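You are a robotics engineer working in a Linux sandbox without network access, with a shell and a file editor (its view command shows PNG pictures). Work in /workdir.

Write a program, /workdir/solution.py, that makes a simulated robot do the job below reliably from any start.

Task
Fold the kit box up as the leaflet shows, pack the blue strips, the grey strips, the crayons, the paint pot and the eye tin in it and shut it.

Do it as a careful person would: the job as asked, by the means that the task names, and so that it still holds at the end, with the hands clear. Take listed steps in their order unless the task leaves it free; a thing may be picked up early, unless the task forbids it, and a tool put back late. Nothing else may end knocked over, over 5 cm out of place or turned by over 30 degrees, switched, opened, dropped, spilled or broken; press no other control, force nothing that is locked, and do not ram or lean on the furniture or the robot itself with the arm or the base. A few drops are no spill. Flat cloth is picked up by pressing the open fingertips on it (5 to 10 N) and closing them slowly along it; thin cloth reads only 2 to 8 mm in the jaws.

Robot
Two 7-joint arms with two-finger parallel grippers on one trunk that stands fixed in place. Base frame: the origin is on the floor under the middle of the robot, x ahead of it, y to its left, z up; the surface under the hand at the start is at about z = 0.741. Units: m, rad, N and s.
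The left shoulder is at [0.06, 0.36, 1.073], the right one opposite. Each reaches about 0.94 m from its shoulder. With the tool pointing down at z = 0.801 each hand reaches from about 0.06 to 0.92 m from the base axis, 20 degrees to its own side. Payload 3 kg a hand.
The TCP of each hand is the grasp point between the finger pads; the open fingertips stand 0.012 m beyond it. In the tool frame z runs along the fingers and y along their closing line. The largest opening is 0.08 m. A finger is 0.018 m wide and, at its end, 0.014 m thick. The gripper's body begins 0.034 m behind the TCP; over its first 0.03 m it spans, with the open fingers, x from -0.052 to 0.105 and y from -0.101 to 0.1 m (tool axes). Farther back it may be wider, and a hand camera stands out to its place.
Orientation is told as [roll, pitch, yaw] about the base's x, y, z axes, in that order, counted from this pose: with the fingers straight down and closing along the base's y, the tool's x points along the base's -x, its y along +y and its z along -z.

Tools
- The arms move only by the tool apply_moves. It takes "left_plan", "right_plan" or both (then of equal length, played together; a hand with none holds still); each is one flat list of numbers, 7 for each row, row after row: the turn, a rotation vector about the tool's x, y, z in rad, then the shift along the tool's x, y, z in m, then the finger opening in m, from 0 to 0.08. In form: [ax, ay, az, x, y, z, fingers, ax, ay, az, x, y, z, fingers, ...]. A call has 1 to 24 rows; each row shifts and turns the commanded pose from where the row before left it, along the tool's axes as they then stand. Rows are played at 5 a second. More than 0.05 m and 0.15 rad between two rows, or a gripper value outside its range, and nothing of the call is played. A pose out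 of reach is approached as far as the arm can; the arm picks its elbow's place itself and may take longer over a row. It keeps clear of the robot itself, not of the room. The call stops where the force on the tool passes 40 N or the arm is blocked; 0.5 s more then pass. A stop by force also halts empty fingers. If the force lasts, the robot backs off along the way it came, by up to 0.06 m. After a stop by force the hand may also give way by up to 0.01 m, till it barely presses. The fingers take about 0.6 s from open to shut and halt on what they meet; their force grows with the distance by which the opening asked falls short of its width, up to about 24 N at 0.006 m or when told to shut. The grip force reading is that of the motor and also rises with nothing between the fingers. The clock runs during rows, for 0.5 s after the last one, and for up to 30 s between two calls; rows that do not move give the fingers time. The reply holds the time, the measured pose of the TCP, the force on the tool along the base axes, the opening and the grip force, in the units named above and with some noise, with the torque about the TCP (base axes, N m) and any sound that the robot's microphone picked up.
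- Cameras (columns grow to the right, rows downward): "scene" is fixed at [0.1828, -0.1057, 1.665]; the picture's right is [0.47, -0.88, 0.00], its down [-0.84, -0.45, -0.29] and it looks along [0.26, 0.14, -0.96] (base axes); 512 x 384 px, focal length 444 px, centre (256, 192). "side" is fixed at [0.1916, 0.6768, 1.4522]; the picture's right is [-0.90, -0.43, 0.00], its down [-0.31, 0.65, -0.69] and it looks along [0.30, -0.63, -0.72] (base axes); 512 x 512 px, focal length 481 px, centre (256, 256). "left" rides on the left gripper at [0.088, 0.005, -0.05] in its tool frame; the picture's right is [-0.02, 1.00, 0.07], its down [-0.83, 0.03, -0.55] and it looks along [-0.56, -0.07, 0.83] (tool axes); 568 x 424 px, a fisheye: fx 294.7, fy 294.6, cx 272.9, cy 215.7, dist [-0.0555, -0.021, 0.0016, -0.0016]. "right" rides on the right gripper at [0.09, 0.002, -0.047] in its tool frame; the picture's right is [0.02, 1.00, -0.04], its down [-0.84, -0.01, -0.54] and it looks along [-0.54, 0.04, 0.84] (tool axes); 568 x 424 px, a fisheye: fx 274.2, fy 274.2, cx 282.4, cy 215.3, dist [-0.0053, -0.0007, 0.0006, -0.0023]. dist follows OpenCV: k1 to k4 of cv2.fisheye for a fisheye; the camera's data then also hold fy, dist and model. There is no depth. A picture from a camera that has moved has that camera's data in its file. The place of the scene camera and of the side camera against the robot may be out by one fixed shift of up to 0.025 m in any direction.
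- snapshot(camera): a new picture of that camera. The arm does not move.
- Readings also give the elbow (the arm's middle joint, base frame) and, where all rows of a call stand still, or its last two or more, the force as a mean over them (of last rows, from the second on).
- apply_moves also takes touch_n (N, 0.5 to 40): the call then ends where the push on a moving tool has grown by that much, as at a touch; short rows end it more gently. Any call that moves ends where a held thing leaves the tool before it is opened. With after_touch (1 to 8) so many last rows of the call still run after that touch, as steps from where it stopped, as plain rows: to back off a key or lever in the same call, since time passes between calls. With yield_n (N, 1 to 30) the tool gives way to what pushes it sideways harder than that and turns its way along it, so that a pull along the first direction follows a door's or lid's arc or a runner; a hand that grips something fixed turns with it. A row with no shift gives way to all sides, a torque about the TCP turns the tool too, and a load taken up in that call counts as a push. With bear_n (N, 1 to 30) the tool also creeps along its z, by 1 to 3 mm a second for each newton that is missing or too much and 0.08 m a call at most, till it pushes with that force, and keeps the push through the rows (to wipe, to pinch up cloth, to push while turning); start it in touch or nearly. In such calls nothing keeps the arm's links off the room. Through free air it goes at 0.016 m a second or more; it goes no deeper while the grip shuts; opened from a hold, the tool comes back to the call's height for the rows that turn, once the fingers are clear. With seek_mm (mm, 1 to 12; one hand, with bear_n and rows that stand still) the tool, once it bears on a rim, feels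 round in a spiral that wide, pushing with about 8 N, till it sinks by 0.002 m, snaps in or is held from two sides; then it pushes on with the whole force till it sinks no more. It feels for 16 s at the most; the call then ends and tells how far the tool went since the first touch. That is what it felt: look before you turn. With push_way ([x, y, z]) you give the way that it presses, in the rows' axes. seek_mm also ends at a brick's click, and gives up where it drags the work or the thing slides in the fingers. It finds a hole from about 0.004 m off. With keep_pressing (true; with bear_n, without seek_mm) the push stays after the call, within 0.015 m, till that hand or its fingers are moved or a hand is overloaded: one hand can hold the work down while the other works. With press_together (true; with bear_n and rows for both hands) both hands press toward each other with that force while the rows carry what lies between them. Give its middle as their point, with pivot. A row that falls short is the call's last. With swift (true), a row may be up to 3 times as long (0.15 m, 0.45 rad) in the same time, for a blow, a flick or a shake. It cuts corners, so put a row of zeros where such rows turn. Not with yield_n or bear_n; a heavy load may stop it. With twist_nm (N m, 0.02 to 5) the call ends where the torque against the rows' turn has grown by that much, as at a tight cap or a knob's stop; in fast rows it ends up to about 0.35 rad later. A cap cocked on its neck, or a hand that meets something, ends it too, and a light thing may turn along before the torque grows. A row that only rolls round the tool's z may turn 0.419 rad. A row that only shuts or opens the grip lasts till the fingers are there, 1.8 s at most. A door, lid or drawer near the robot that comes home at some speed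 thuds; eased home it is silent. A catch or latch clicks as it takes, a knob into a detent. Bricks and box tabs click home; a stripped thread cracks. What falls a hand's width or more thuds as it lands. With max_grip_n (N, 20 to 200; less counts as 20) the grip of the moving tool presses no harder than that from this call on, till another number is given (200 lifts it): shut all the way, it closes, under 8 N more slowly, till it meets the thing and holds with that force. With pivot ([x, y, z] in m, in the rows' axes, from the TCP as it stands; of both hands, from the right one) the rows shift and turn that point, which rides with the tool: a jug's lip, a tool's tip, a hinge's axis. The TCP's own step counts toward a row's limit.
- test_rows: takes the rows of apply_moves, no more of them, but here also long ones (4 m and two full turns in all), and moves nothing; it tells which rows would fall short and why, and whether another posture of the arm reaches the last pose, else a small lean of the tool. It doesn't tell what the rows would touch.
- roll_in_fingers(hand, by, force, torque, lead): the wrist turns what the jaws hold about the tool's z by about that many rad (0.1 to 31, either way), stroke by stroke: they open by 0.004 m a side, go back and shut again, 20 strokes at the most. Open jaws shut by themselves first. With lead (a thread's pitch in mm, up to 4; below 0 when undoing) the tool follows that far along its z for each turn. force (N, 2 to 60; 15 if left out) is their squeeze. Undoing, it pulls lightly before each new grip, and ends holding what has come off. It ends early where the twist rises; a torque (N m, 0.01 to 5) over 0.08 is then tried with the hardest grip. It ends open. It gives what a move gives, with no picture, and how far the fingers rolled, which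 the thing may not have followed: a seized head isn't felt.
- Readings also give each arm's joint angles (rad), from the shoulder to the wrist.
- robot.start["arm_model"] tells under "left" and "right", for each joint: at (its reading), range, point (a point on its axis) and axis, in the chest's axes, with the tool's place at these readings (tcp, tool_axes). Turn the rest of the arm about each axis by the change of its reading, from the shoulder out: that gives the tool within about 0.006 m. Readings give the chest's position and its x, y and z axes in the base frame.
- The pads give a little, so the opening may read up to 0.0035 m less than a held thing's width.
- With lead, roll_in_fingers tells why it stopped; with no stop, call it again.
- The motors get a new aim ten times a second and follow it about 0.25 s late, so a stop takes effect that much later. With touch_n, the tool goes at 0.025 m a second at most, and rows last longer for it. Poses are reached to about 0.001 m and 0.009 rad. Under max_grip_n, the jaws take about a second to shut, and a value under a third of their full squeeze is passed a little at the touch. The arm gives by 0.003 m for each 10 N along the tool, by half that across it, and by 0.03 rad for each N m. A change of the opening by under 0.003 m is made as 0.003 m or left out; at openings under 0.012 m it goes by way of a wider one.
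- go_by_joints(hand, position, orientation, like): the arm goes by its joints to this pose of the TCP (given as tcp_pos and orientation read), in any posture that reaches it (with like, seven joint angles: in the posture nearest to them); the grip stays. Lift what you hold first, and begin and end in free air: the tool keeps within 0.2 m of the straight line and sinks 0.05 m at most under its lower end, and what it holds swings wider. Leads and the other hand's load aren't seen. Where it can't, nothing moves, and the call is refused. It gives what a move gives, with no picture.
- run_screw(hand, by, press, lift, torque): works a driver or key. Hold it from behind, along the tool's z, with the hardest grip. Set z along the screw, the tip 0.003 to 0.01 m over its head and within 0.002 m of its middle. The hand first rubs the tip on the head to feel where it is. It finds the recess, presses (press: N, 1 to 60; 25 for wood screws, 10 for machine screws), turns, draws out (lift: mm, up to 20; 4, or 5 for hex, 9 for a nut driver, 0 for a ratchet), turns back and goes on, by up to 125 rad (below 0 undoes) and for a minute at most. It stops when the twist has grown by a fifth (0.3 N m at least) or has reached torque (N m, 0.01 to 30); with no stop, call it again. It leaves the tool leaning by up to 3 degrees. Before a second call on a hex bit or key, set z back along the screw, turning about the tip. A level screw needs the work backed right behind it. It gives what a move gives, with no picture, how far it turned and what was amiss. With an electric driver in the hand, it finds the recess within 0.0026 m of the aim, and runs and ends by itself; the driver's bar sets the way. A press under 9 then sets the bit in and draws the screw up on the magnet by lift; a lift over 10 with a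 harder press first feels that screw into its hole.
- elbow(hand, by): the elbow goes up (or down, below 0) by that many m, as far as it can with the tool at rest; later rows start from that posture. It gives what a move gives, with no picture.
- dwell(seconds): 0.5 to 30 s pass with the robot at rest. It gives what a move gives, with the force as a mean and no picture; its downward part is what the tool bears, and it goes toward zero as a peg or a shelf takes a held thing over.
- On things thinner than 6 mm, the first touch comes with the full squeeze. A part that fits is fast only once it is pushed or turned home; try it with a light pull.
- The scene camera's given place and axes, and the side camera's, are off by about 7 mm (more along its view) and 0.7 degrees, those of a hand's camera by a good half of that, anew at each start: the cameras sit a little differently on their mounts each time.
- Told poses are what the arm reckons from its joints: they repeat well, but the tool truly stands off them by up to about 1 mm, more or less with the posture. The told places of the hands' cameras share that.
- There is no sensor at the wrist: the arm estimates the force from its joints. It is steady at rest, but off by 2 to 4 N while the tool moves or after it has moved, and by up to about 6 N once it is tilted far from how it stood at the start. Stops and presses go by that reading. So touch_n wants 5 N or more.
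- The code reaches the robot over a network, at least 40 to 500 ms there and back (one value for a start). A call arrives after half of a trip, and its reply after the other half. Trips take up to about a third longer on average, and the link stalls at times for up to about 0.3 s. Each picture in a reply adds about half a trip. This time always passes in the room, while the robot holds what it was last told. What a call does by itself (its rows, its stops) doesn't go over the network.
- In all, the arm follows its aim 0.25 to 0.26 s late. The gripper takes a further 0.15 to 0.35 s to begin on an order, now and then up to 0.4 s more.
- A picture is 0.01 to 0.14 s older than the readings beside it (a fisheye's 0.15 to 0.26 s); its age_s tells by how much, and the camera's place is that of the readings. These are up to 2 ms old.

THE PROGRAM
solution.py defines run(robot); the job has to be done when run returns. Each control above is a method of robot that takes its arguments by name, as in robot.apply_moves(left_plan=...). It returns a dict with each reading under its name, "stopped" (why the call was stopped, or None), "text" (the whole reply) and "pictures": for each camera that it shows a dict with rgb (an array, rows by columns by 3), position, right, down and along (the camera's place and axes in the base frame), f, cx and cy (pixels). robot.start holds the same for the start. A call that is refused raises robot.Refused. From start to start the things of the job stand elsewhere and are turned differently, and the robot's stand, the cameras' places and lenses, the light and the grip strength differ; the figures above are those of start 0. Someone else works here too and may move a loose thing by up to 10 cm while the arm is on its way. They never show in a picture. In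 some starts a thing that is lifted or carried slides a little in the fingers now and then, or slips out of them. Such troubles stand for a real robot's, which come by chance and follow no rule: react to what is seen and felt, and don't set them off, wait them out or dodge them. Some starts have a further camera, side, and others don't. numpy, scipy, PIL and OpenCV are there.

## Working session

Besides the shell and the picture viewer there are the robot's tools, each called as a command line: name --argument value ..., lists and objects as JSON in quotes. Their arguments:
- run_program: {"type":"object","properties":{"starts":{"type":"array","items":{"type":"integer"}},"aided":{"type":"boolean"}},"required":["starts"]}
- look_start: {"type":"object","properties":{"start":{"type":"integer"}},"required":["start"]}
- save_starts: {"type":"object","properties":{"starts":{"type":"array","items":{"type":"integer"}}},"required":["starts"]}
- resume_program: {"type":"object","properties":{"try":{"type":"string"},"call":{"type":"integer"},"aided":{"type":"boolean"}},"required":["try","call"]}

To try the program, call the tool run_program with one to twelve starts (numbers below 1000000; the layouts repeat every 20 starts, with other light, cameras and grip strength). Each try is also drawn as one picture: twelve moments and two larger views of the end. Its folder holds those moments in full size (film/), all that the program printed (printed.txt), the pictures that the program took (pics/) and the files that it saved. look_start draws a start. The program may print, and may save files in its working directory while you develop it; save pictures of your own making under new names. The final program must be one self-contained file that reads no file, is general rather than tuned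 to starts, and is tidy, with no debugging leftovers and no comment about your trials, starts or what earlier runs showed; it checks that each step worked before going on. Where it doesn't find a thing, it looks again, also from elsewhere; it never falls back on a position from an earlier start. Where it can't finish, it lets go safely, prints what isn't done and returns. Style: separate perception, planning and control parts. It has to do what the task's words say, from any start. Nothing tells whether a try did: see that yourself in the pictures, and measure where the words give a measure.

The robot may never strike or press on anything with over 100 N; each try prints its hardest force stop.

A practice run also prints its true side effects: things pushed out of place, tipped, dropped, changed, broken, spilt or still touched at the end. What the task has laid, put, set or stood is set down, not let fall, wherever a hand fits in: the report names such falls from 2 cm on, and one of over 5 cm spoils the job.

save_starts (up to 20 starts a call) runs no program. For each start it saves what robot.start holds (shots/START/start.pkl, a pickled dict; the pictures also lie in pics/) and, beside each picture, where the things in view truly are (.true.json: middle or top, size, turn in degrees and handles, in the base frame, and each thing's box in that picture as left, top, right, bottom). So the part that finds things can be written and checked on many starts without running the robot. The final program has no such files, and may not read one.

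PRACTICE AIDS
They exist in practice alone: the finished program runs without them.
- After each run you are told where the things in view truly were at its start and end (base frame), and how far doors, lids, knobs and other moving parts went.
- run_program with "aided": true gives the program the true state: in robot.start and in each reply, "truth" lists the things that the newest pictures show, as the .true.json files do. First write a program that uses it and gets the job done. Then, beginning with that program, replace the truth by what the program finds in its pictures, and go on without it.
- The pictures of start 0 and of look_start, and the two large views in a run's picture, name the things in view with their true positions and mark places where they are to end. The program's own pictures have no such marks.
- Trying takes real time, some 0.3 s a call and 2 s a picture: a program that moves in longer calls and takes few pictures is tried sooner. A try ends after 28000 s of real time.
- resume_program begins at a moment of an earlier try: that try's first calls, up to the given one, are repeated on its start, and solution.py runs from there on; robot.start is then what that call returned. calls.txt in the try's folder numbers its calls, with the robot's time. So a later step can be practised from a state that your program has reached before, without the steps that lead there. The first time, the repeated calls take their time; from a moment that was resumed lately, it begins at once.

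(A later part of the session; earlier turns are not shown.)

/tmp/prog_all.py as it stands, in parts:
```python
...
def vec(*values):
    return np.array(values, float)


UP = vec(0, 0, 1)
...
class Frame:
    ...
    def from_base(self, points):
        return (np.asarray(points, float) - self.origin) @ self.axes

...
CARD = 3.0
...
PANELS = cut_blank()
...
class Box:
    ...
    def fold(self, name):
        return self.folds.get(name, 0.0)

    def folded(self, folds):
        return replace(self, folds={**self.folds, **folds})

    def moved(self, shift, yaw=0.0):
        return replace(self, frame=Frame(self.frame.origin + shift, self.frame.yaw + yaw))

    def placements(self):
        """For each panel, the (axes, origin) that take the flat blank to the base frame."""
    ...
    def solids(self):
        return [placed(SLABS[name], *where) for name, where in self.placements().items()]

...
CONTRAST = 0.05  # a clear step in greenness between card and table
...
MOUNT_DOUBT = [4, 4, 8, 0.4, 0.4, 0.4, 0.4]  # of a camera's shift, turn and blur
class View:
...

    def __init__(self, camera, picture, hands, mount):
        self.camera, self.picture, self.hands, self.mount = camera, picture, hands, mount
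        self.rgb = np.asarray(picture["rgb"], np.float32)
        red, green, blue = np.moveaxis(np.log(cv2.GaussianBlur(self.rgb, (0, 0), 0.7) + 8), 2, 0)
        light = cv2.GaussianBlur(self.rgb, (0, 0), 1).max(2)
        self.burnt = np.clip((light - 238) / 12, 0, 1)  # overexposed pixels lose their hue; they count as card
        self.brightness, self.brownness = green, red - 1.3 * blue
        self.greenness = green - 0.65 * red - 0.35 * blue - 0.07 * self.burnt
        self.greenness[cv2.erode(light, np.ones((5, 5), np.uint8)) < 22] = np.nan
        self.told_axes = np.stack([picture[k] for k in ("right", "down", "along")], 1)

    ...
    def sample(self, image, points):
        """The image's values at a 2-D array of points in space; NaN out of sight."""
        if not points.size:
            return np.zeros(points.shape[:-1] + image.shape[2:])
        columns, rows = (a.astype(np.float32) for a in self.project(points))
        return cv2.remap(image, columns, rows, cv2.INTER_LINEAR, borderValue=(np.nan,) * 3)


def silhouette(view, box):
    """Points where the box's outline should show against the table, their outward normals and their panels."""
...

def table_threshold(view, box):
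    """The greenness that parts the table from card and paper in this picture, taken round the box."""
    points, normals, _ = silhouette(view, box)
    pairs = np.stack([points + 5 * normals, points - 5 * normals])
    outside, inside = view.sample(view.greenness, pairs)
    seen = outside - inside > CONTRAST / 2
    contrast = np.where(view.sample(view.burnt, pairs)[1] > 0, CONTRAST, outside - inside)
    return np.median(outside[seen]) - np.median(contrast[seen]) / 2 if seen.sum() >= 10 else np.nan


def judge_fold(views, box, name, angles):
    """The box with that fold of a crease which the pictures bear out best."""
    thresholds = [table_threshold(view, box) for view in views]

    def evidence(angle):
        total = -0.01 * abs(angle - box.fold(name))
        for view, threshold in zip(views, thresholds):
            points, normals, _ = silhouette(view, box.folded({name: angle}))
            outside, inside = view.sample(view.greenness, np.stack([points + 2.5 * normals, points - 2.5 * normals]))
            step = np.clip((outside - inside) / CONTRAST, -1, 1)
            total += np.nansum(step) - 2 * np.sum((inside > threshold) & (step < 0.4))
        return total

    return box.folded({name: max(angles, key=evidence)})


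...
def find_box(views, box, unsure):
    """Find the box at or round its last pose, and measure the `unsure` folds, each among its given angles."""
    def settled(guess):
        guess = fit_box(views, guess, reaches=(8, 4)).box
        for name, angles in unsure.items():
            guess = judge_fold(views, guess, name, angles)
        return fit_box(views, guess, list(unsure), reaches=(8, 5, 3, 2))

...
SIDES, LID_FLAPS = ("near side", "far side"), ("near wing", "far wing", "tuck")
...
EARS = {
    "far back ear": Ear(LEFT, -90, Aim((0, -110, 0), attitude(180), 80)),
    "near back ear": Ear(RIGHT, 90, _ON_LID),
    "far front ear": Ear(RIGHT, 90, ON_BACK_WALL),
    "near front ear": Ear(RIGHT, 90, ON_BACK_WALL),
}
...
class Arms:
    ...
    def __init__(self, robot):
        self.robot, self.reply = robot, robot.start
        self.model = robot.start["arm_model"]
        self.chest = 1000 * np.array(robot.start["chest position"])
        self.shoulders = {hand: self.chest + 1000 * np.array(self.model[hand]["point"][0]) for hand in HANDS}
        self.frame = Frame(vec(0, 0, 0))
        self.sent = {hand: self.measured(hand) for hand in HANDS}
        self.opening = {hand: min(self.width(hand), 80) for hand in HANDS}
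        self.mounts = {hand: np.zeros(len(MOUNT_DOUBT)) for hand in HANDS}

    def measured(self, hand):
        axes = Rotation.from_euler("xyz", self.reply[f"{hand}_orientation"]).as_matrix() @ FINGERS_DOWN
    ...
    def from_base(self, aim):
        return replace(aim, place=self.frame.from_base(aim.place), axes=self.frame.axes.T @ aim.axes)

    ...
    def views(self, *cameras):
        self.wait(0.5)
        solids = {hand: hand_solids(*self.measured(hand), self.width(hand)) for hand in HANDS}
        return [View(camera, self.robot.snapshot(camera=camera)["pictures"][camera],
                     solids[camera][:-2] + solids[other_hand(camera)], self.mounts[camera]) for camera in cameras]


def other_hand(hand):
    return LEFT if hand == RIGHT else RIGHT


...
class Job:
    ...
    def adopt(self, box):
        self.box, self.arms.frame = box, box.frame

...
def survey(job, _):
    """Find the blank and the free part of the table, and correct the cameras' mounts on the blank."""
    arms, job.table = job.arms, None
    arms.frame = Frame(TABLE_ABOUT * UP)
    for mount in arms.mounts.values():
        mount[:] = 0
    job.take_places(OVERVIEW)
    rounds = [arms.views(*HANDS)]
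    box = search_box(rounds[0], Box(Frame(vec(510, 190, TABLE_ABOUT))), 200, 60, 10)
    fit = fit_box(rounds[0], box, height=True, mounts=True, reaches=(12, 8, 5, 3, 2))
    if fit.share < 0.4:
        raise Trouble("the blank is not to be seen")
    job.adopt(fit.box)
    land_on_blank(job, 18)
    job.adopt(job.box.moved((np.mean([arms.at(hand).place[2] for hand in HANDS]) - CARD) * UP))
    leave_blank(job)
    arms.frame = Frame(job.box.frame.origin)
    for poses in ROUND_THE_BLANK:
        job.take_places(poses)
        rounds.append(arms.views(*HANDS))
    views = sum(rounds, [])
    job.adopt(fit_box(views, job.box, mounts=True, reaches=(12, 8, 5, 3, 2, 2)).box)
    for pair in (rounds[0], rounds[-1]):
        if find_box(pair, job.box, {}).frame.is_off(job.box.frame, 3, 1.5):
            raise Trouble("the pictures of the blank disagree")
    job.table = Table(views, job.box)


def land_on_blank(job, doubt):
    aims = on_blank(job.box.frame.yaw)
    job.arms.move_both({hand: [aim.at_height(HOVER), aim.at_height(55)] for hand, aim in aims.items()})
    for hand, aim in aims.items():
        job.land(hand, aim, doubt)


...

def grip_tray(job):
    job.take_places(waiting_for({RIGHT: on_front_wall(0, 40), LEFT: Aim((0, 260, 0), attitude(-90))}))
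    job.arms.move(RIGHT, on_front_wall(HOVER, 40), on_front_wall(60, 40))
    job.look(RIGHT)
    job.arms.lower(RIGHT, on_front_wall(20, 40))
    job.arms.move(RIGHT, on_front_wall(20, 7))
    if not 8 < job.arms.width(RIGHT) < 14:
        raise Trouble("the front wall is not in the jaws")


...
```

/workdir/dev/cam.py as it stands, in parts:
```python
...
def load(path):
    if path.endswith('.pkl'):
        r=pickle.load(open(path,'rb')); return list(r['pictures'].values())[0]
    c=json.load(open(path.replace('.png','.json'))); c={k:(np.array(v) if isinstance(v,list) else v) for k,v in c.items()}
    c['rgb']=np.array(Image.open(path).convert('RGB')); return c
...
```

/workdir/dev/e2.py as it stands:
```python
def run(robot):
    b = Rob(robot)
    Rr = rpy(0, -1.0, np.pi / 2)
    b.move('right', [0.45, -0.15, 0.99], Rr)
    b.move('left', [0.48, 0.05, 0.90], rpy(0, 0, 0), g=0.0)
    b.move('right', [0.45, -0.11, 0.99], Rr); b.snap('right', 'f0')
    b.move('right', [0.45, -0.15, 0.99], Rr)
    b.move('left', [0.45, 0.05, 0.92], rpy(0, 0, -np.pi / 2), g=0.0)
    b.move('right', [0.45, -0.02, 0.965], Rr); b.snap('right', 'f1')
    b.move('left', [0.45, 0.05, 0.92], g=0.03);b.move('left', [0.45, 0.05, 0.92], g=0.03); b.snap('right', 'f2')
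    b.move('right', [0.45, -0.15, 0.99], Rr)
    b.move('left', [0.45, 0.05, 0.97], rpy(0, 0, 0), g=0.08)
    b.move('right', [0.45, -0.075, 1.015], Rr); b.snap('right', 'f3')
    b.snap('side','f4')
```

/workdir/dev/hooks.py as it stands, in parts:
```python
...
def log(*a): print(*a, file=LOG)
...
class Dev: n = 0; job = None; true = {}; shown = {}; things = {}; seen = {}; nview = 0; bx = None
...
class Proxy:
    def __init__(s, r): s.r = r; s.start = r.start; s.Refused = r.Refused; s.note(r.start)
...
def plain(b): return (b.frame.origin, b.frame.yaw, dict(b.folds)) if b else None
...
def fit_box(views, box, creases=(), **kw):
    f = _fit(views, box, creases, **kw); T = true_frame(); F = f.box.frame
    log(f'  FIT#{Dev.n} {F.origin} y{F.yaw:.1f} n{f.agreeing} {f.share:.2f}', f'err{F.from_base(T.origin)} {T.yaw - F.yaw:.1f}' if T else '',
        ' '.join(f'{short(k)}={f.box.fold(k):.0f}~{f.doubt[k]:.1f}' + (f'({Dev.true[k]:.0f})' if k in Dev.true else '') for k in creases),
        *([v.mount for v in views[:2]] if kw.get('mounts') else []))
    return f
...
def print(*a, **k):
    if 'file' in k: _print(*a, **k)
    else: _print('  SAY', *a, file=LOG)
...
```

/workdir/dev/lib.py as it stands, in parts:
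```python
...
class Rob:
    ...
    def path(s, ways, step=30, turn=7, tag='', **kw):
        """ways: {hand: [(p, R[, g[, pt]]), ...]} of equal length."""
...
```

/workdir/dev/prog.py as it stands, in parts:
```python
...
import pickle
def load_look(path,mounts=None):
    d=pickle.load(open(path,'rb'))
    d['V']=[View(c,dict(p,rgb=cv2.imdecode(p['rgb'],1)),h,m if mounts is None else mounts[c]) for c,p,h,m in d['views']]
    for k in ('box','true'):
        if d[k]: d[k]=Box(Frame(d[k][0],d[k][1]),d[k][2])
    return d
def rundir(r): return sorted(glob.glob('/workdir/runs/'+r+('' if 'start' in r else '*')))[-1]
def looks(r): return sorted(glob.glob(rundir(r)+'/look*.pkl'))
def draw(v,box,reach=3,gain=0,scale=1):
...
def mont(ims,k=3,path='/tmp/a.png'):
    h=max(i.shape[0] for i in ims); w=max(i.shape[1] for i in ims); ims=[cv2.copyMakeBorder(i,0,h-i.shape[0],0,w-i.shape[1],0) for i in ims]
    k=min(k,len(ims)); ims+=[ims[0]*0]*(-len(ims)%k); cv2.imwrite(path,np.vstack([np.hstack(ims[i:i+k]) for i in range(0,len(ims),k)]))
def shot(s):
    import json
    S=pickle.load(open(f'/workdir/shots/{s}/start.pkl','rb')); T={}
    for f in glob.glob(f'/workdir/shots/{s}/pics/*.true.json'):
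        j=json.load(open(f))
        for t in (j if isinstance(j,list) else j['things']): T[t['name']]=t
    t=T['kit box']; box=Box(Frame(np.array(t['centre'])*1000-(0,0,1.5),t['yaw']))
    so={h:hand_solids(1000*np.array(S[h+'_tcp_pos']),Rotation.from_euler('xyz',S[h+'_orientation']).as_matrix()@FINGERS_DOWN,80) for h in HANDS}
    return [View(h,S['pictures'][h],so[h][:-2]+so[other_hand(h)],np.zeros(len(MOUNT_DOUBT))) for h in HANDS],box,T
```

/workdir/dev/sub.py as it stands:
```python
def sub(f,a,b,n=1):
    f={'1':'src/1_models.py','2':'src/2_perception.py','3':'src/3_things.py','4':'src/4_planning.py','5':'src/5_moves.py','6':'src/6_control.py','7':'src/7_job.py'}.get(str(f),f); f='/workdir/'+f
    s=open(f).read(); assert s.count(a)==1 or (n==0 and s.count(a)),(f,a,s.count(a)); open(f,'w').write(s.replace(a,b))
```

```bash
cd /workdir && cat dev/hooks.py && ls runs | tail -22 | tr '\n' ' ' && nproc && free -g | head -2
```

```text
# ================= DEV HOOKS =================
import pickle, base64, zlib, sys, traceback, time
np.set_printoptions(suppress=True, linewidth=200, precision=1)
LOG = open('log.txt', 'w', buffering=1); JL = open('joints.txt', 'w', buffering=1)
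def log(*a): print(*a, file=LOG)
TN = {'left side': 'near side', 'right side': 'far side', 'left front ear': 'near front ear', 'right front ear': 'far front ear', 'left back ear': 'near back ear',
      'right back ear': 'far back ear', 'left lid wing': 'near wing', 'right lid wing': 'far wing', 'lid flap': 'tuck'}
def short(n): return {'front wall': 'FW', 'back wall': 'BW', 'inner wall': 'IW', 'wall top': 'WT'}.get(n) or ''.join(w[0] for w in n.split())
class Dev: n = 0; job = None; true = {}; shown = {}; things = {}; seen = {}; nview = 0; bx = None
def true_frame():
    t = Dev.things.get('kit box')
    if t: return Frame(np.array(t['centre']) * 1000 - (0, 0, 1.5), t['yaw'])
def callers():
    f = sys._getframe(2); out = []
    while f and f.f_code.co_name != 'run':
        if f.f_code.co_name not in ('play', 'move_both', 'move', 'call', 'wrapped', '<listcomp>', '<lambda>', 'attempt'): out.append(f.f_code.co_name)
        f = f.f_back
    return '<'.join(out[:2])
class Proxy:
    def __init__(s, r): s.r = r; s.start = r.start; s.Refused = r.Refused; s.note(r.start)
    def note(s, rep):
        for t in rep.get('truth') or []:
            Dev.things[t['name']] = t; Dev.seen[t['name']] = Dev.n
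            if 'now' in t: Dev.true[TN.get(t['name'][8:], t['name'][8:])] = t['now']
    def __getattr__(s, name):
        def call(**kw):
            try: rep = getattr(s.r, name)(**kw)
            except s.Refused as e: log('REFUSED', name, callers(), str(e)[:200]); raise
            Dev.n += 1; s.note(rep); F = Dev.job.arms.frame
            out = [f'#{Dev.n} {callers()}']
            hs = [h for h in HANDS if h + '_plan' in kw or kw.get('hand') == h]
            for h in hs:
                R = Rotation.from_euler('xyz', rep[h + '_orientation']).as_matrix() @ FINGERS_DOWN
                out.append(f"{h[0]}{F.from_base(np.array(rep[h + '_tcp_pos']) * 1000 + R @ TIP).round(1).tolist()} F{(rep[h + '_force'] @ F.axes).round().astype(int).tolist()} g{rep[h + '_grip_width'] * 1000:.1f}".replace(', ', ','))
            h = Dev.job.holder
            if h and h not in hs and hs: out.append(f"H{(rep[h + '_force'] @ F.axes).round().astype(int).tolist()}".replace(', ', ','))
            a = {k: v for k, v in Dev.true.items() if abs(v - Dev.shown.get(k, 0)) > 1.5}; Dev.shown.update(a)
            if a: out.append(' '.join(f'{short(k)}={v:.0f}' for k, v in sorted(a.items())))
            T = true_frame()
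            if T and (Dev.bx is None or np.linalg.norm(T.origin - Dev.bx.origin) > 1.6 or abs(T.yaw - Dev.bx.yaw) > 1.5):
                Dev.bx = T; out.append(f'box{F.from_base(T.origin).round().astype(int).tolist()} y{T.yaw - F.yaw:.0f}')
            for k in KINDS:
                t = Dev.things.get(k); c = t and np.r_[F.from_base(np.array(t['centre']) * 1000), t['yaw'] - F.yaw, t.get('tilt', 0)]
                if t and np.abs(np.r_[np.array(t['centre']) * 1000, t.get('tilt', 0)] - Dev.shown.get(k, 0)).max() > 2.5:
                    if k in Dev.shown: out.append(f'{k.split()[0]}{c.round().astype(int).tolist()}'.replace(', ', ','))
                    Dev.shown[k] = np.r_[np.array(t['centre']) * 1000, t.get('tilt', 0)]
            if rep.get('stopped'): out.append(('STOP ' + str(rep['stopped']).split('; the commanded')[0].split(' (the readings')[0].split(': ', 1)[-1]).replace('STOP the force on the tool changed by as much as was asked', 'touch'))
            for ln in rep.get('text', '').split('\n'):
                if 'heard' in ln: out.append('SND ' + ln)
            if len(out) > 1: log(' | '.join(out))
            if 'left_joint angles' in rep: JL.write(repr([str(Dev.n), rep['left_joint angles'], rep['right_joint angles'], rep.get('stopped')]) + '\n')
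            return rep
        return call
def plain(b): return (b.frame.origin, b.frame.yaw, dict(b.folds)) if b else None
_views = Arms.views
def views(s, *c):
    vs = _views(s, *c); T = true_frame()
    pickle.dump(dict(n=Dev.n, who=callers(), views=[(v.camera, dict(v.picture, rgb=cv2.imencode('.png', np.asarray(v.picture['rgb'], np.uint8))[1]), v.hands, v.mount.copy()) for v in vs],
                     box=plain(Dev.job.box), true=T and (T.origin, T.yaw, dict(Dev.true)), things=dict(Dev.things)), open(f'look{Dev.n:03d}.pkl', 'wb'))
    return vs
Arms.views = views
_fit = fit_box
def fit_box(views, box, creases=(), **kw):
    f = _fit(views, box, creases, **kw); T = true_frame(); F = f.box.frame
    log(f'  FIT#{Dev.n} {F.origin} y{F.yaw:.1f} n{f.agreeing} {f.share:.2f}', f'err{F.from_base(T.origin)} {T.yaw - F.yaw:.1f}' if T else '',
        ' '.join(f'{short(k)}={f.box.fold(k):.0f}~{f.doubt[k]:.1f}' + (f'({Dev.true[k]:.0f})' if k in Dev.true else '') for k in creases),
        *([v.mount for v in views[:2]] if kw.get('mounts') else []))
    return f
_best = best_frame
def best_frame(table, *a):
    f = _best(table, *a); log('  GOAL', f.origin, f.yaw, 'edge', round(table.edge), round(table.slope, 2)); return f
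_print = print
def print(*a, **k):
    if 'file' in k: _print(*a, **k)
    else: _print('  SAY', *a, file=LOG)
RENAME = {'pack': 'pack the blue strips'}
_ft = fit_thing; _bm = best_match
def best_match(views, guesses, doubt, *more):
    global fit_thing
    fits = []
    def fit_thing(*a): fits.append(_ft(*a)); return fits[-1]
    x = _bm(views, guesses, doubt, *more); t = Dev.things.get(guesses[0].name); o = ''
    if x:
        o = f'{Dev.job.box.frame.from_base(x.top)} y{x.yaw:.0f} tilt{np.degrees(np.arccos(min(1, x.axes[2, 2]))):.0f}'
        if t: o += f" err{x.top - np.r_[t['centre'][:2], t['foot_top_z'][1]] * 1000} {wrap(x.yaw - t['yaw'], 180):.0f} L{x.size[0] - t['size'][0] * 1000:.1f}"
    log(f'  THING#{Dev.n} {guesses[0].name}', ' '.join(f'{l:.2f}' for _, l in fits), o); return x
def freeze(o):
    if isinstance(o, Room): return ('@name', [k for k, v in globals().items() if v is o][0])
    if isinstance(o, (Frame, Box, Table, Aim)) or type(o).__name__ in ('Thing', 'Board'): return ('@', type(o).__name__, freeze(vars(o)))
    if isinstance(o, dict): return {k: freeze(v) for k, v in o.items()}
    return o
def thaw(o):
    if isinstance(o, tuple) and len(o) == 2 and isinstance(o[0], str) and o[0] == '@name': return globals()[o[1]]
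    if isinstance(o, tuple) and len(o) == 3 and isinstance(o[0], str) and o[0] == '@':
        x = object.__new__(globals()[o[1]]); x.__dict__.update(thaw(o[2])); return x
    if isinstance(o, dict): return {k: thaw(v) for k, v in o.items()}
    return o
def run(robot):
    first = 0
    if STATE:
        st = pickle.loads(zlib.decompress(base64.b64decode(STATE))); Dev.n = st['n']
        robot.start.setdefault('arm_model', st['arms']['model']); robot.start.setdefault('chest position', st['arms']['chest'] / 1000)
        for k, v in st['arms']['reply'].items(): robot.start.setdefault(k, v)
    job = Dev.job = Job(Proxy(robot))
    steps = STEPS; names = [getattr(s, '__name__', None) or s[0] for s in steps]
    if STATE:
        vars(job).update(thaw(st['job'])); vars(job.arms).update(thaw(st['arms'])); first = names.index(RENAME.get(st['name'], st['name']))
        job.goal = job.goal or (job.box and first > 1 and job.box.frame) or None
    for i, step in list(enumerate(steps))[first:]:
        if names[i] == UNTIL: break
        a = {k: v for k, v in vars(job.arms).items() if k != 'robot'}; a['reply'] = {k: v for k, v in a['reply'].items() if k not in ('pictures', 'truth')}
        pickle.dump(dict(n=Dev.n, name=names[i], job=freeze({k: v for k, v in vars(job).items() if k != 'arms'}), arms=freeze(a)), open(f'state{i:02d}.pkl', 'wb'))
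        log(f'== {i} {names[i]} call {Dev.n} t={job.arms.reply.get("t")}')
        try: (step if callable(step) else lambda: job.attempt(*step))()
        except Trouble as e: log('FAILED', e); _print('FAILED', names[i], e); break
        except Exception: log(traceback.format_exc()); _print('CRASH', names[i]); break
    log('== end', Dev.n, job.arms.reply.get('t'), {short(k): round(v) for k, v in Dev.true.items() if abs(v) > 2})
057_start4 058_start1 058_start13 058_start3 058_start4 059_start13 059_start3 061_start29 065_start13 065_start3 066_start13 066_start3 066_start4 066_start47 067_start47 068_start47 069_start13 069_start16 069_start29 069_start3 069_start35 069_start8 2
               total        used        free      shared  buff/cache   available
Mem:               3           0           3           0           0           3
```

```bash
cd /workdir && for r in $(ls runs | tail -14); do echo "$r: $(grep -A400 '== pack the blue' runs/$r/printed.txt | grep -E 'look' | cut -c1-90 | head -3 | tr '\n' '|')"; done | head -20; sed -n 1,40p runs/$(ls runs | grep 069 | grep 16)/printed.txt | cut -c1-150
```

```text
065_start13: 
065_start3: 
066_start13: 
066_start3: 
066_start4: 
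066_start47: 
067_start47: 
068_start47: 
069_start13: 
069_start16: 
069_start29: 
069_start3: 
069_start35: 
069_start8: 
```

```bash
cd /workdir/dev && cat > t1.py <<'E'
from prog import *
import os,re
# errors of find_box per caller & camera yaw
for r in sorted(glob.glob('/workdir/runs/06[5-9]*')):
    L=open(r+'/log.txt').read(); out=[]
    for f in sorted(glob.glob(r+'/look*.pkl')):
        d=pickle.load(open(f,'rb'))
        if 'carry' in d['who'] or 'grip_tray' in d['who']:
            m=re.findall(rf"FIT#{d['n']} .*?n(\d+) ([\d.]+) err(\[.*?\]) (\S+)",L)
            if m: out.append(d['who'].split('<')[-1][:5]+str(d['n'])+':'+re.sub(r' +',' ',' '.join(m[1])))
    if out: print(os.path.basename(r),' | '.join(out))
E
python3 t1.py
```

```text
065_start13 grip_256:120 0.25 [ 3.7 -0.3 0.1] 1.0 | grip_271:189 0.45 [ 0.4 -0.4 0.1] 0.2 | grip_288:144 0.29 [4.2 0. 0.1] 1.6 | grip_303:209 0.44 [1. 0.8 0.1] 0.6
066_start3 grip_266:120 0.79 [-1.2 -2. -0.6] -0.0 | grip_368:84 0.51 [-1.3 0.8 -0.6] 0.4 | grip_378:80 0.49 [-1.5 42.3 -0.6] 0.5 | grip_402:87 0.59 [-1.6 43.1 -0.6] -0.0 | grip_412:87 0.54 [-1.4 42.3 -0.6] 0.2
066_start4 grip_370:80 0.50 [ 3.5 -1. 0.3] 0.3 | carry418:128 0.85 [-0.3 0.1 -0.7] -0.2 | carry450:118 0.85 [ 0.2 0.1 -0.7] -0.0 | carry478:103 0.73 [-0.3 -0.9 -0.7] -0.1 | carry506:149 0.90 [ 0.2 -0.5 -0.7] -0.1 | carry534:109 0.96 [-0.2 -1.7 -0.7] -0.1
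068_start47 grip_228:129 0.76 [-0. -0.6 -0.1] 0.8 | grip_330:72 0.41 [10.8 -0.9 -0.1] -0.1 | carry366:104 0.76 [-0.7 0.2 -1.1] 0.1 | carry398:98 0.76 [ 1.7 0.1 -1.1] 0.4 | carry426:100 0.69 [ 1.7 0.3 -1.1] 0.4 | carry454:115 0.74 [ 0.9 0.2 -1.1] -0.1 | carry482:59 0.65 [-0.9 -0.1 -1.1] 0.3
069_start13 grip_251:83 0.47 [ 7.7 -2.2 0.1] 0.7 | grip_269:86 0.49 [ 7.3 -2.6 0.1] 0.7 | grip_287:91 0.52 [ 6.7 -2.7 0.1] 0.9 | grip_305:87 0.51 [ 7.2 -2.3 0.1] 0.7 | grip_323:89 0.51 [ 7.5 -2.2 0.1] 0.6 | grip_341:66 0.39 [ 7.2 -3. 0.1] 1.5 | grip_359:88 0.50 [ 7.9 -2.4 0.1] 0.5 | grip_377:79 0.45 [ 7.5 -2.9 0.1] 1.2 | grip_485:89 0.48 [ 7.6 -2.9 0.1] 0.3
069_start16 grip_275:71 0.42 [ 6.8 -2.7 -0.6] 1.6 | grip_293:79 0.47 [ 6. -2.2 -0.6] 1.7 | grip_311:76 0.46 [ 6.5 -2.4 -0.6] 1.6 | grip_329:69 0.41 [ 5.7 -1.8 -0.6] 1.6 | grip_347:74 0.44 [ 6.5 -3. -0.6] 1.7 | grip_365:73 0.43 [ 6. -2.9 -0.6] 1.5 | grip_383:79 0.47 [ 5.9 -2. -0.6] 1.7 | grip_401:82 0.49 [ 6.4 -2.3 -0.6] 1.4 | grip_510:88 0.51 [ 6.3 -2.9 -0.6] 0.7 | carry546:119 0.90 [-0.3 -0.6 -0.6] 0.0 | carry578:121 0.85 [ 0.9 -0.8 -0.6] 0.1 | carry606:88 0.79 [ 0.1 -2.3 -0.6] 0.2 | carry634:142 0.83 [ 0.5 -2.4 -0.6] 0.2 | carry662:87 0.95 [-0. -3.6 -0.6] 0.5
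069_start3 grip_269:125 0.74 [-0.7 -1.8 -0.7] 0.2 | grip_371:111 0.68 [-0.8 -1.3 -0.7] -0.1 | carry407:97 0.66 [-1.5 0.2 -0.7] -0.0
069_start35 grip_252:56 0.31 [10.3 0.3 -0.7] 1.3 | grip_270:56 0.31 [10.6 0.1 -0.7] 1.2 | grip_288:48 0.29 [11.2 -0.9 -0.7] 2.1 | grip_386:39 0.22 [10. -0.7 -0.7] -0.0 | grip_394:37 0.23 [ 9.5 -0.8 -0.7] -0.1 | grip_402:36 0.21 [ 9.6 -0.7 -0.7] -0.1 | grip_410:48 0.28 [ 9.3 -0.6 -0.7] -0.3
```

```bash
cd /workdir/dev && cat > t1.py <<'E'
from prog import *
import os,re
rows=[]
for s in range(100):
    V,box,T=shot(s)
    o=[]
    for v in V:
        P,N,_=silhouette(v,box)
        if len(P)<20: o.append((np.nan,np.nan)); continue
        a,b=v.sample(v.greenness,np.stack([P+7*N,P-7*N])); o.append((np.nanmedian(a-b),1.48*np.nanmedian(np.abs(np.diff(a)))/1.41))
    rows.append((s,*o[0],*o[1]))
R=np.array(rows)
print('left contrast pct',np.nanpercentile(R[:,1],[0,2,5,10,25,50,75,100])*100,'noise',np.nanpercentile(R[:,2],[10,50,90,100])*100)
print('right',np.nanpercentile(R[:,3],[0,2,5,10,25,50,75,100])*100)
print([(int(r[0]),round(r[1]*100,1),round(r[3]*100,1)) for r in R[np.argsort(np.nanmin(R[:,[1,3]],1))[:14]]])
print([(int(r[0]),round(r[1]*100,1),round(r[3]*100,1)) for r in R[[3,4,8,13,16,29,35,47]]])
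E
python3 t1.py 2>&1 | grep -v Warn; sed -n 1,60p items.py | cut -c1-170 | head -30
```

```text
left contrast pct [ 0.1   3.51  4.18  4.99  6.24  7.69  9.63 14.99] noise [0.22 0.34 0.53 0.76]
right [ 0.46  2.63  3.53  4.27  5.32  7.18  8.55 11.97]
[(29, np.float64(0.1), np.float64(5.3)), (12, np.float64(4.1), np.float64(0.5)), (37, np.float64(8.7), np.float64(1.7)), (47, np.float64(2.0), np.float64(8.4)), (35, np.float64(4.7), np.float64(2.6)), (25, np.float64(12.0), np.float64(3.3)), (5, np.float64(6.1), np.float64(3.3)), (52, np.float64(3.5), np.float64(6.4)), (66, np.float64(8.5), np.float64(3.5)), (30, np.float64(5.7), np.float64(3.6)), (60, np.float64(5.0), np.float64(3.9)), (86, np.float64(4.0), np.float64(4.0)), (53, np.float64(6.5), np.float64(4.1)), (97, np.float64(4.2), np.float64(5.5))]
[(3, np.float64(7.6), np.float64(8.1)), (4, np.float64(8.0), np.float64(7.2)), (8, np.float64(7.0), np.float64(8.8)), (13, np.float64(11.4), np.float64(7.7)), (16, np.float64(7.1), np.float64(11.1)), (29, np.float64(0.1), np.float64(5.3)), (35, np.float64(4.7), np.float64(2.6)), (47, np.float64(2.0), np.float64(8.4))]

def _items(self):
    arms = self.arms; arms.frame = Frame(vec(0, 0, self.box.frame.origin[2]))
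    for room in (TRAY_ROOM, LID_ROOM, PACK_ROOM): best_frame(self.table, room, arms.shoulders, self.box.frame)
    arms.swing(LEFT, Aim((450, 380, 200), attitude(-90)))
    arms.swing(RIGHT, Aim((420, -20, 160), attitude(90, 18, -90)))
    arms.views(RIGHT)
    arms.shift(RIGHT, (120, 0, 0)); arms.views(RIGHT)
Job.items = _items
Job.steps = lambda self: [self.survey, self.items]
```

```bash
cd /workdir && grep -E "FIT#" runs/069_start35/log.txt | awk '{k=$1; a[k]=$0} END{for(k in a) print a[k]}' | sed 's/FIT#//' | sort -n | sed -E 's/\[[^]]*\] y[-0-9.]+//' | cut -c1-120; cd dev; cat > t1.py <<'E'
from prog import *
ims=[]
for n in sys.argv[2].split(','):
    d=load_look(rundir(sys.argv[1])+f'/look{int(n):03d}.pkl')
    for v in d['V']:
        ims.append(draw(v,d['true']))
        g=np.nan_to_num(v.greenness-table_threshold(v,d['true'])); ims.append(cv2.applyColorMap(np.clip(128+g*2000,0,255).astype(np.uint8),cv2.COLORMAP_JET))
mont(ims,2)
E
ls ../runs/069_start35 | grep look | tr '\n' ' '
```

```text
  6  n412 0.67 err[-1.4  3.   0.6] -0.1  [-1.   4.5 -2.3 -0.1 -0.1 -0.2  0. ] [ 1.  -4.7  2.6  0.  -0.1 -0.2 -0.1]
  30  n359 0.74 err[ 0.  -1.  -0.7] 0.4 
  40  n562 0.88 err[ 0.2 -0.3 -0.7] 0.2 
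  51  n575 0.87 err[-0.2 -0.3 -0.7] 0.4 
  57  n466 0.86 err[-0.2 -0.2 -0.7] 0.5 ns=0~0.5(0) fs=-0~0.5(0)
  66  n181 0.81 err[ 0.2 -1.9 -0.7] 0.5 
  93  n176 0.78 err[-0.2 -0.2 -0.7] 0.6 
  116  n361 0.74 err[ 0.1 -0.1 -0.7] -0.2 ns=88~0.5(86) fs=89~0.4(86)
  122  n330 0.68 err[ 0.  -0.1 -0.7] -0.2 ns=88~0.5(86) fs=89~0.4(86)
  131  n175 0.68 err[-0.4 -0.5 -0.7] -0.2 
  147  n147 0.62 err[ 1.4 -0.3 -0.7] 0.1 
  163  n90 0.47 err[ 1.5 -3.8 -0.7] -0.4 
  179  n111 0.56 err[-0.2 -2.2 -0.7] -0.0 
  192  n404 0.78 err[-0.1  0.2 -0.7] -0.0 ns=88~0.4(87) fs=89~0.4(87)
  198  n403 0.78 err[-0.1  0.1 -0.7] -0.1 
  207  n135 0.67 err[-0.5 -1.2 -0.7] 0.0 
  240  n239 0.63 err[ 1.6 -0.7 -0.7] 0.5 FW=92~1.9(89)
  246  n232 0.61 err[ 1.7 -0.4 -0.7] 0.4 nw=-1~1.0(0) fw=2~0.8(0) t=1~0.7(1)
  252  n56 0.31 err[10.3  0.3 -0.7] 1.3 
  264  n263 0.68 err[ 1.6 -0.5 -0.7] 0.6 
  270  n56 0.31 err[10.6  0.1 -0.7] 1.2 
  282  n267 0.70 err[ 1.8 -0.7 -0.7] 0.4 
  288  n48 0.29 err[11.2 -0.9 -0.7] 2.1 
  296  n242 0.64 err[ 1.4 -0.8 -0.7] 0.3 nw=0~0.9(0) fw=2~0.7(0) t=1~0.7(1)
  305  n143 0.73 err[ 2.3 -0.4 -0.7] 0.7 
  332  n109 0.90 err[-0.5  0.3 -0.7] 0.2 
  358  n87 0.63 err[-0.1  0.6 -0.7] -0.2 
  380  n173 0.37 err[ 1.9 -0.5 -0.7] 0.1 nw=114~2.0(92) fw=95~0.5(94) t=68~1.2(66)
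  386  n39 0.22 err[10.  -0.7 -0.7] -0.0 
  394  n37 0.23 err[ 9.5 -0.8 -0.7] -0.1 
  402  n36 0.21 err[ 9.6 -0.7 -0.7] -0.1 
  410  n48 0.28 err[ 9.3 -0.6 -0.7] -0.3 
look006.pkl look018.pkl look024.pkl look030.pkl look040.pkl look051.pkl look057.pkl look066.pkl look093.pkl look116.pkl look122.pkl look131.pkl look147.pkl look163.pkl look179.pkl look192.pkl look198.pkl look207.pkl look219.pkl look240.pkl look246.pkl look252.pkl look264.pkl look270.pkl look282.pkl look288.pkl look296.pkl look305.pkl look332.pkl look358.pkl look380.pkl look386.pkl look394.pkl look402.pkl look410.pkl 
```

```bash
cd /workdir/dev && python3 t1.py 069_start35 380
```

```text
(no output)
```

View /tmp/a.png

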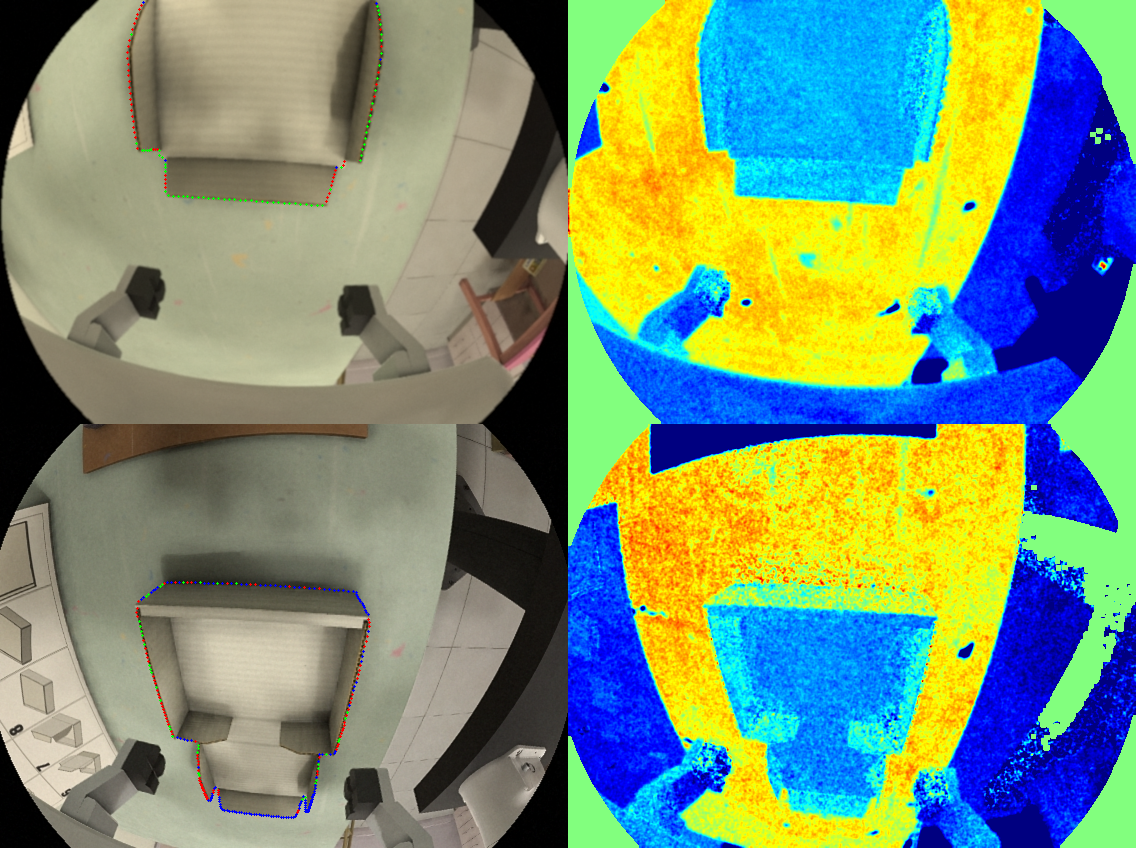

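```bash
cd /workdir/dev && cat > e1.py <<'E'
from sub import sub
sub(2,'''    def __init__(self, camera, picture, hands, mount):
        self.camera, self.picture, self.hands, self.mount = camera, picture, hands, mount
''','''    def __init__(self, camera, picture, hands, mount, gain):
        self.camera, self.picture, self.hands, self.mount = camera, picture, hands, mount
''')
sub(2,'self.greenness = green - 0.65 * red - 0.35 * blue - 0.07 * self.burnt','self.greenness = gain * (green - 0.65 * red - 0.35 * blue) - 0.07 * self.burnt')
sub(2,'''def table_threshold(view, box):
    """The greenness that parts the table from card and paper in this picture, taken round the box."""
    points, normals, _ = silhouette(view, box)
    pairs = np.stack([points + 5 * normals, points - 5 * normals])
''','''def astride_outline(view, box, distance):
    """Pairs of points, that far outside and inside the box's outline."""
    points, normals, _ = silhouette(view, box)
    return np.stack([points + distance * normals, points - distance * normals])


def colour_gain(view, box):
    """The factor that gives a camera with pale colours the usual contrast between card and table."""
    pairs = astride_outline(view, box, 7)
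    steps = np.subtract(*view.sample(view.greenness, pairs))[view.sample(view.burnt, pairs).max(0) == 0]
    return 1 / np.clip(np.nanmedian(steps) / (1.3 * CONTRAST), 0.5, 1) if len(steps) > 30 else 1


def table_threshold(view, box):
    """The greenness that parts the table from card and paper in this picture, taken round the box."""
    pairs = astride_outline(view, box, 5)
''')
sub(2,'''def judge_fold(views, box, name, angles):
    """The box with that fold of a crease which the pictures bear out best."""
    thresholds = [table_threshold(view, box) for view in views]

    def evidence(angle):
        total = -0.01 * abs(angle - box.fold(name))
        for view, threshold in zip(views, thresholds):
            points, normals, _ = silhouette(view, box.folded({name: angle}))
            outside, inside = view.sample(view.greenness, np.stack([points + 2.5 * normals, points - 2.5 * normals]))
            step = np.clip((outside - inside) / CONTRAST, -1, 1)
            total += np.nansum(step) - 2 * np.sum((inside > threshold) & (step < 0.4))
        return total

    return box.folded({name: max(angles, key=evidence)})
''','''def judge_folds(views, box, choices):
    """The box with that choice of folds which the pictures bear out best."""
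    thresholds = [table_threshold(view, box) for view in views]

    def evidence(folds):
        total = -0.01 * sum(abs(angle - box.fold(name)) for name, angle in folds.items())
        for view, threshold in zip(views, thresholds):
            outside, inside = view.sample(view.greenness, astride_outline(view, box.folded(folds), 2.5))
            step = np.clip((outside - inside) / CONTRAST, -1, 1)
            total += np.nansum(step) - 2 * np.sum((inside > threshold) & (step < 0.4))
        return total

    return box.folded(max(choices, key=evidence))
''')
sub(2,'guess = judge_fold(views, guess, name, angles)','guess = judge_folds(views, guess, [{name: angle} for angle in angles])')
sub(6,'''        self.mounts = {hand: np.zeros(len(MOUNT_DOUBT)) for hand in HANDS}

''','''        self.mounts, self.gains = {}, {}

    def reset_cameras(self):
        for camera in HANDS:
            self.mounts[camera], self.gains[camera] = np.zeros(len(MOUNT_DOUBT)), 1

''')
sub(6,'''solids[camera][:-2] + solids[other_hand(camera)], self.mounts[camera]) for camera in cameras]''',
'''solids[camera][:-2] + solids[other_hand(camera)], self.mounts[camera], self.gains[camera])
                for camera in cameras]''')
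sub(7,'''    for mount in arms.mounts.values():
        mount[:] = 0
''','''    arms.reset_cameras()
''')
sub(7,'''    job.adopt(fit.box)
    land_on_blank(job, 18)''','''    job.adopt(fit.box)
    arms.gains = {view.camera: colour_gain(view, job.box) for view in rounds[0]}
    land_on_blank(job, 18)''')
sub('/workdir/dev/prog.py',"m if mounts is None else mounts[c]) for c,p,h,m in d['views']]","m if mounts is None else mounts[c],(gains or d.get('gains') or {}).get(c,1)) for c,p,h,m in d['views']]")
sub('/workdir/dev/prog.py',"def load_look(path,mounts=None)","def load_look(path,mounts=None,gains=None)")
sub('/workdir/dev/prog.py',"np.zeros(len(MOUNT_DOUBT))) for h","np.zeros(len(MOUNT_DOUBT)),1) for h")
sub('/workdir/dev/hooks.py',"box=plain(Dev.job.box),","gains=dict(s.gains), box=plain(Dev.job.box),")
sub('/workdir/dev/hooks.py',"        job.goal = job.goal or","        job.arms.gains = job.arms.gains or dict.fromkeys(HANDS, 1)\n        job.goal = job.goal or")
E
python3 e1.py; cat > t1.py <<'E'
from prog import *
import os
for r in ['069_start35','069_start29','069_start13','066_start47','069_start3']:
    L=looks(r); d=load_look(L[0]); m={v.camera:v.mount for v in load_look(L[5])['V']}
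    d=load_look(L[0],m); g={v.camera:colour_gain(v,d['true']) for v in d['V']}; print(r,g)
    if r=='069_start35':
        for n in (163,179,240,380,386):
            d=load_look(rundir(r)+f'/look{n:03d}.pkl',gains=g); 
            un=dict.fromkeys(LID_FLAPS,range(0,115,6)) if n==380 else {}
            try: b=find_box(d['V'],d['box'],un)
            except Trouble as e: print(n,e); continue
            f=fit_box(d['V'],b); print(n,f.agreeing,round(f.share,2),b.frame.from_base(d['true'].frame.origin),[round(b.fold(k)) for k in un],
              'wrong', [round(fit_box(d['V'],b.moved(vec(*s,0),y),reaches=(8,5,3,2)).share,2) for s,y in (((40,30),10),((-50,-30),-10),((30,-60),15))])
E
python3 t1.py
```

```text
Traceback (most recent call last):
  File "/workdir/dev/e1.py", line 78, in <module>
    sub('/workdir/dev/prog.py',"m if mounts is None else mounts[c]) for c,p,h,m in d['views']]","m if mounts is None else mounts[c],(gains or d.get('gains') or {}).get(c,1)) for c,p,h,m in d['views']]")
    ~~~^^^^^^^^^^^^^^^^^^^^^^^^^^^^^^^^^^^^^^^^^^^^^^^^^^^^^^^^^^^^^^^^^^^^^^^^^^^^^^^^^^^^^^^^^^^^^^^^^^^^^^^^^^^^^^^^^^^^^^^^^^^^^^^^^^^^^^^^^^^^^^^^^^^^^^^^^^^^^^^^^^^^^^^^^^^^^^^^^^^^^^^^^^^^^^^^^^^
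  File "/workdir/dev/sub.py", line 3, in sub
    s=open(f).read(); assert s.count(a)==1 or (n==0 and s.count(a)),(f,a,s.count(a)); open(f,'w').write(s.replace(a,b))
      ~~~~^^^
FileNotFoundError: [Errno 2] No such file or directory: '/workdir//workdir/dev/prog.py'
Traceback (most recent call last):
  File "/workdir/dev/t1.py", line 4, in <module>
    L=looks(r); d=load_look(L[0]); m={v.camera:v.mount for v in load_look(L[5])['V']}
                  ~~~~~~~~~^^^^^^
  File "/workdir/dev/prog.py", line 8, in load_look
    d['V']=[View(c,dict(p,rgb=cv2.imdecode(p['rgb'],1)),h,m if mounts is None else mounts[c]) for c,p,h,m in d['views']]
            ~~~~^^^^^^^^^^^^^^^^^^^^^^^^^^^^^^^^^^^^^^^^^^^^^^^^^^^^^^^^^^^^^^^^^^^^^^^^^^^^^
TypeError: View.__init__() missing 1 required positional argument: 'gain'
```

```bash
cd /workdir/dev && cat > t2.py <<'E'
from prog import *
import os
def ridges(views, box, name):
    edge = np.linspace(*np.c_[PANELS[name].outline[1:3], [CARD / 2] * 2], 30)[8:]
    across = edge + np.arange(-8, 9)[:, None, None] * UP
    def ridge(angle):
        axes, origin = box.folded({name: angle}).placements()[name]
        profiles = np.array([view.sample(view.brownness, origin + across @ axes.T).mean(1) for view in views])
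        beside = np.maximum(profiles[:, :4].min(1), profiles[:, -4:].min(1))
        return np.nansum(np.maximum(profiles[:, 7:10].mean(1) - beside, 0))
    return max(map(ridge,range(-24,60,2))),max(map(ridge,range(60,130,2)))
for r in sorted(glob.glob('/workdir/runs/0[56]*')):
    for f in sorted(glob.glob(r+'/look*.pkl')):
        if 'ears_out' not in pickle.load(open(f,'rb'))['who']: continue
        d=load_look(f); T=d['true']; b=fit_box(d['V'],T,SIDES).box
        print(os.path.basename(r)[9:],d['n'],' '.join('%3.0f:%2.0f/%2.0f'%(T.fold(n),*np.multiply(ridges(d['V'],b,n),100)) for n in EARS))
E
python3 t2.py
```

```text
Traceback (most recent call last):
  File "/workdir/dev/t2.py", line 15, in <module>
    d=load_look(f); T=d['true']; b=fit_box(d['V'],T,SIDES).box
  File "/workdir/dev/prog.py", line 8, in load_look
    d['V']=[View(c,dict(p,rgb=cv2.imdecode(p['rgb'],1)),h,m if mounts is None else mounts[c]) for c,p,h,m in d['views']]
            ~~~~^^^^^^^^^^^^^^^^^^^^^^^^^^^^^^^^^^^^^^^^^^^^^^^^^^^^^^^^^^^^^^^^^^^^^^^^^^^^^
TypeError: View.__init__() missing 1 required positional argument: 'gain'
```

```bash
cd /workdir/dev && (echo "from sub import sub"; grep "^sub('/workdir" e1.py | sed "s#'/workdir/#'#") > e2.py && python3 e2.py && python3 t1.py && python3 t2.py
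```

```text
069_start35 {'left': np.float32(1.3928388), 'right': np.float32(1.4123998)}
163 103 0.55 [ 1.53 -3.83 -0.65] [] wrong [np.float64(0.08), np.float64(0.05), np.float64(0.02)]
179 134 0.68 [-0.18 -2.17 -0.65] [] wrong [np.float64(0.11), np.float64(0.08), np.float64(0.03)]
240 263 0.69 [ 1.54 -0.86 -0.65] [] wrong [np.float64(0.1), np.float64(0.71), np.float64(0.04)]
380 212 0.45 [ 1.85 -0.53 -0.65] [114, 95, 68] wrong [np.float64(0.22), np.float64(0.12), np.float64(0.05)]
386 57 0.33 [ 9.88 -0.43 -0.65] [] wrong [np.float64(0.04), np.float64(0.03), np.float64(0.05)]
069_start29 {'left': 1, 'right': np.float32(1.0)}
069_start13 {'left': np.float32(1.0), 'right': np.float32(1.0)}
066_start47 {'left': 1, 'right': np.float32(1.0)}
069_start3 {'left': np.float32(1.0), 'right': np.float32(1.0)}
13 157 -10:42/ 6 -10:41/ 1 -10:28/ 1 -10:32/ 3
13 231  89: 7/15  89: 3/10  90:13/29  88: 5/25
13 271  97: 7/15  92: 2/10  90:23/28  88: 2/25
13 311  97: 7/13  95: 2/11  90:17/29  88: 2/25
13 351  97: 6/11  96: 3/11  90:19/28  88: 2/26
3 132 -12:38/ 3 -12:44/ 0 -12:49/17 -12:48/ 1
3 206  87: 3/17  88: 2/11  87:22/35  88: 0/35
3 246  93: 3/18  92: 3/ 9  87:18/36  88: 1/37
3 269  93: 3/20  95: 3/10  87:18/35  88: 1/35
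3 292  93: 3/20  96: 3/10  87:19/36  88: 1/37
13 120 -12:33/ 6 -12:35/ 0 -12:27/ 0 -12:48/ 1
13 194  88: 6/13  89: 2/ 8  88: 4/31  89: 6/28
13 132 -11:44/ 5 -10:40/ 1 -11:31/11 -10:42/ 2
13 202  90: 6/21  87: 2/15  90:19/30  88: 0/28
3 131 -12:35/ 4 -11:45/ 0 -12:45/ 0 -11:44/ 1
3 201  87: 4/20  88: 2/ 9  90:11/34  89: 9/35
4 123 -11:15/ 4 -11:34/ 1 -11:42/ 0 -11:37/ 1
4 193  88: 3/13  88: 2/ 9  87: 5/25  88:12/27
47 112 -12:48/ 5 -12:47/ 1 -12:36/ 1 -12:50/ 7
47 182  88: 3/25  89: 1/17  87: 4/43  90: 6/42
13 123 -12:41/ 5 -11:41/ 0 -12:28/14 -11:40/ 3
13 193  89: 6/18  87: 2/12  90:16/30  88: 1/28
16 124 -13:26/ 6 -12:43/ 1 -13:48/ 0 -12:25/ 1
16 194  87: 4/18  87: 3/13  89:10/32  87: 0/32
29 113 -12:31/ 5 -11:30/ 1 -12:34/ 2 -11:32/ 1
29 183  88:11/ 9  96: 5/ 8  90: 3/37  88: 0/32
29 205  92:12/11  96: 6/ 9  90: 3/36  88: 0/34
29 227  94:12/10  96: 3/ 9  90: 3/34  88: 0/34
29 249  96:13/10  96: 6/ 9  90: 3/34  88: 0/34
3 141 -13:37/ 4 -12:45/ 0 -13:32/12 -12:47/ 2
3 211  89: 4/21  88: 2/11  88:11/34  88: 2/35
35 122 -11:33/ 6 -11:48/ 2 -11:34/ 1 -11:49/ 2
35 192  89: 1/18  88: 9/ 9  88: 6/44  88: 0/43
8 110 -13:46/ 3 -13:37/ 0 -13:38/ 1 -13:32/ 2
8 180  88: 6/20  87: 2/13  90: 3/37  90: 1/34
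```

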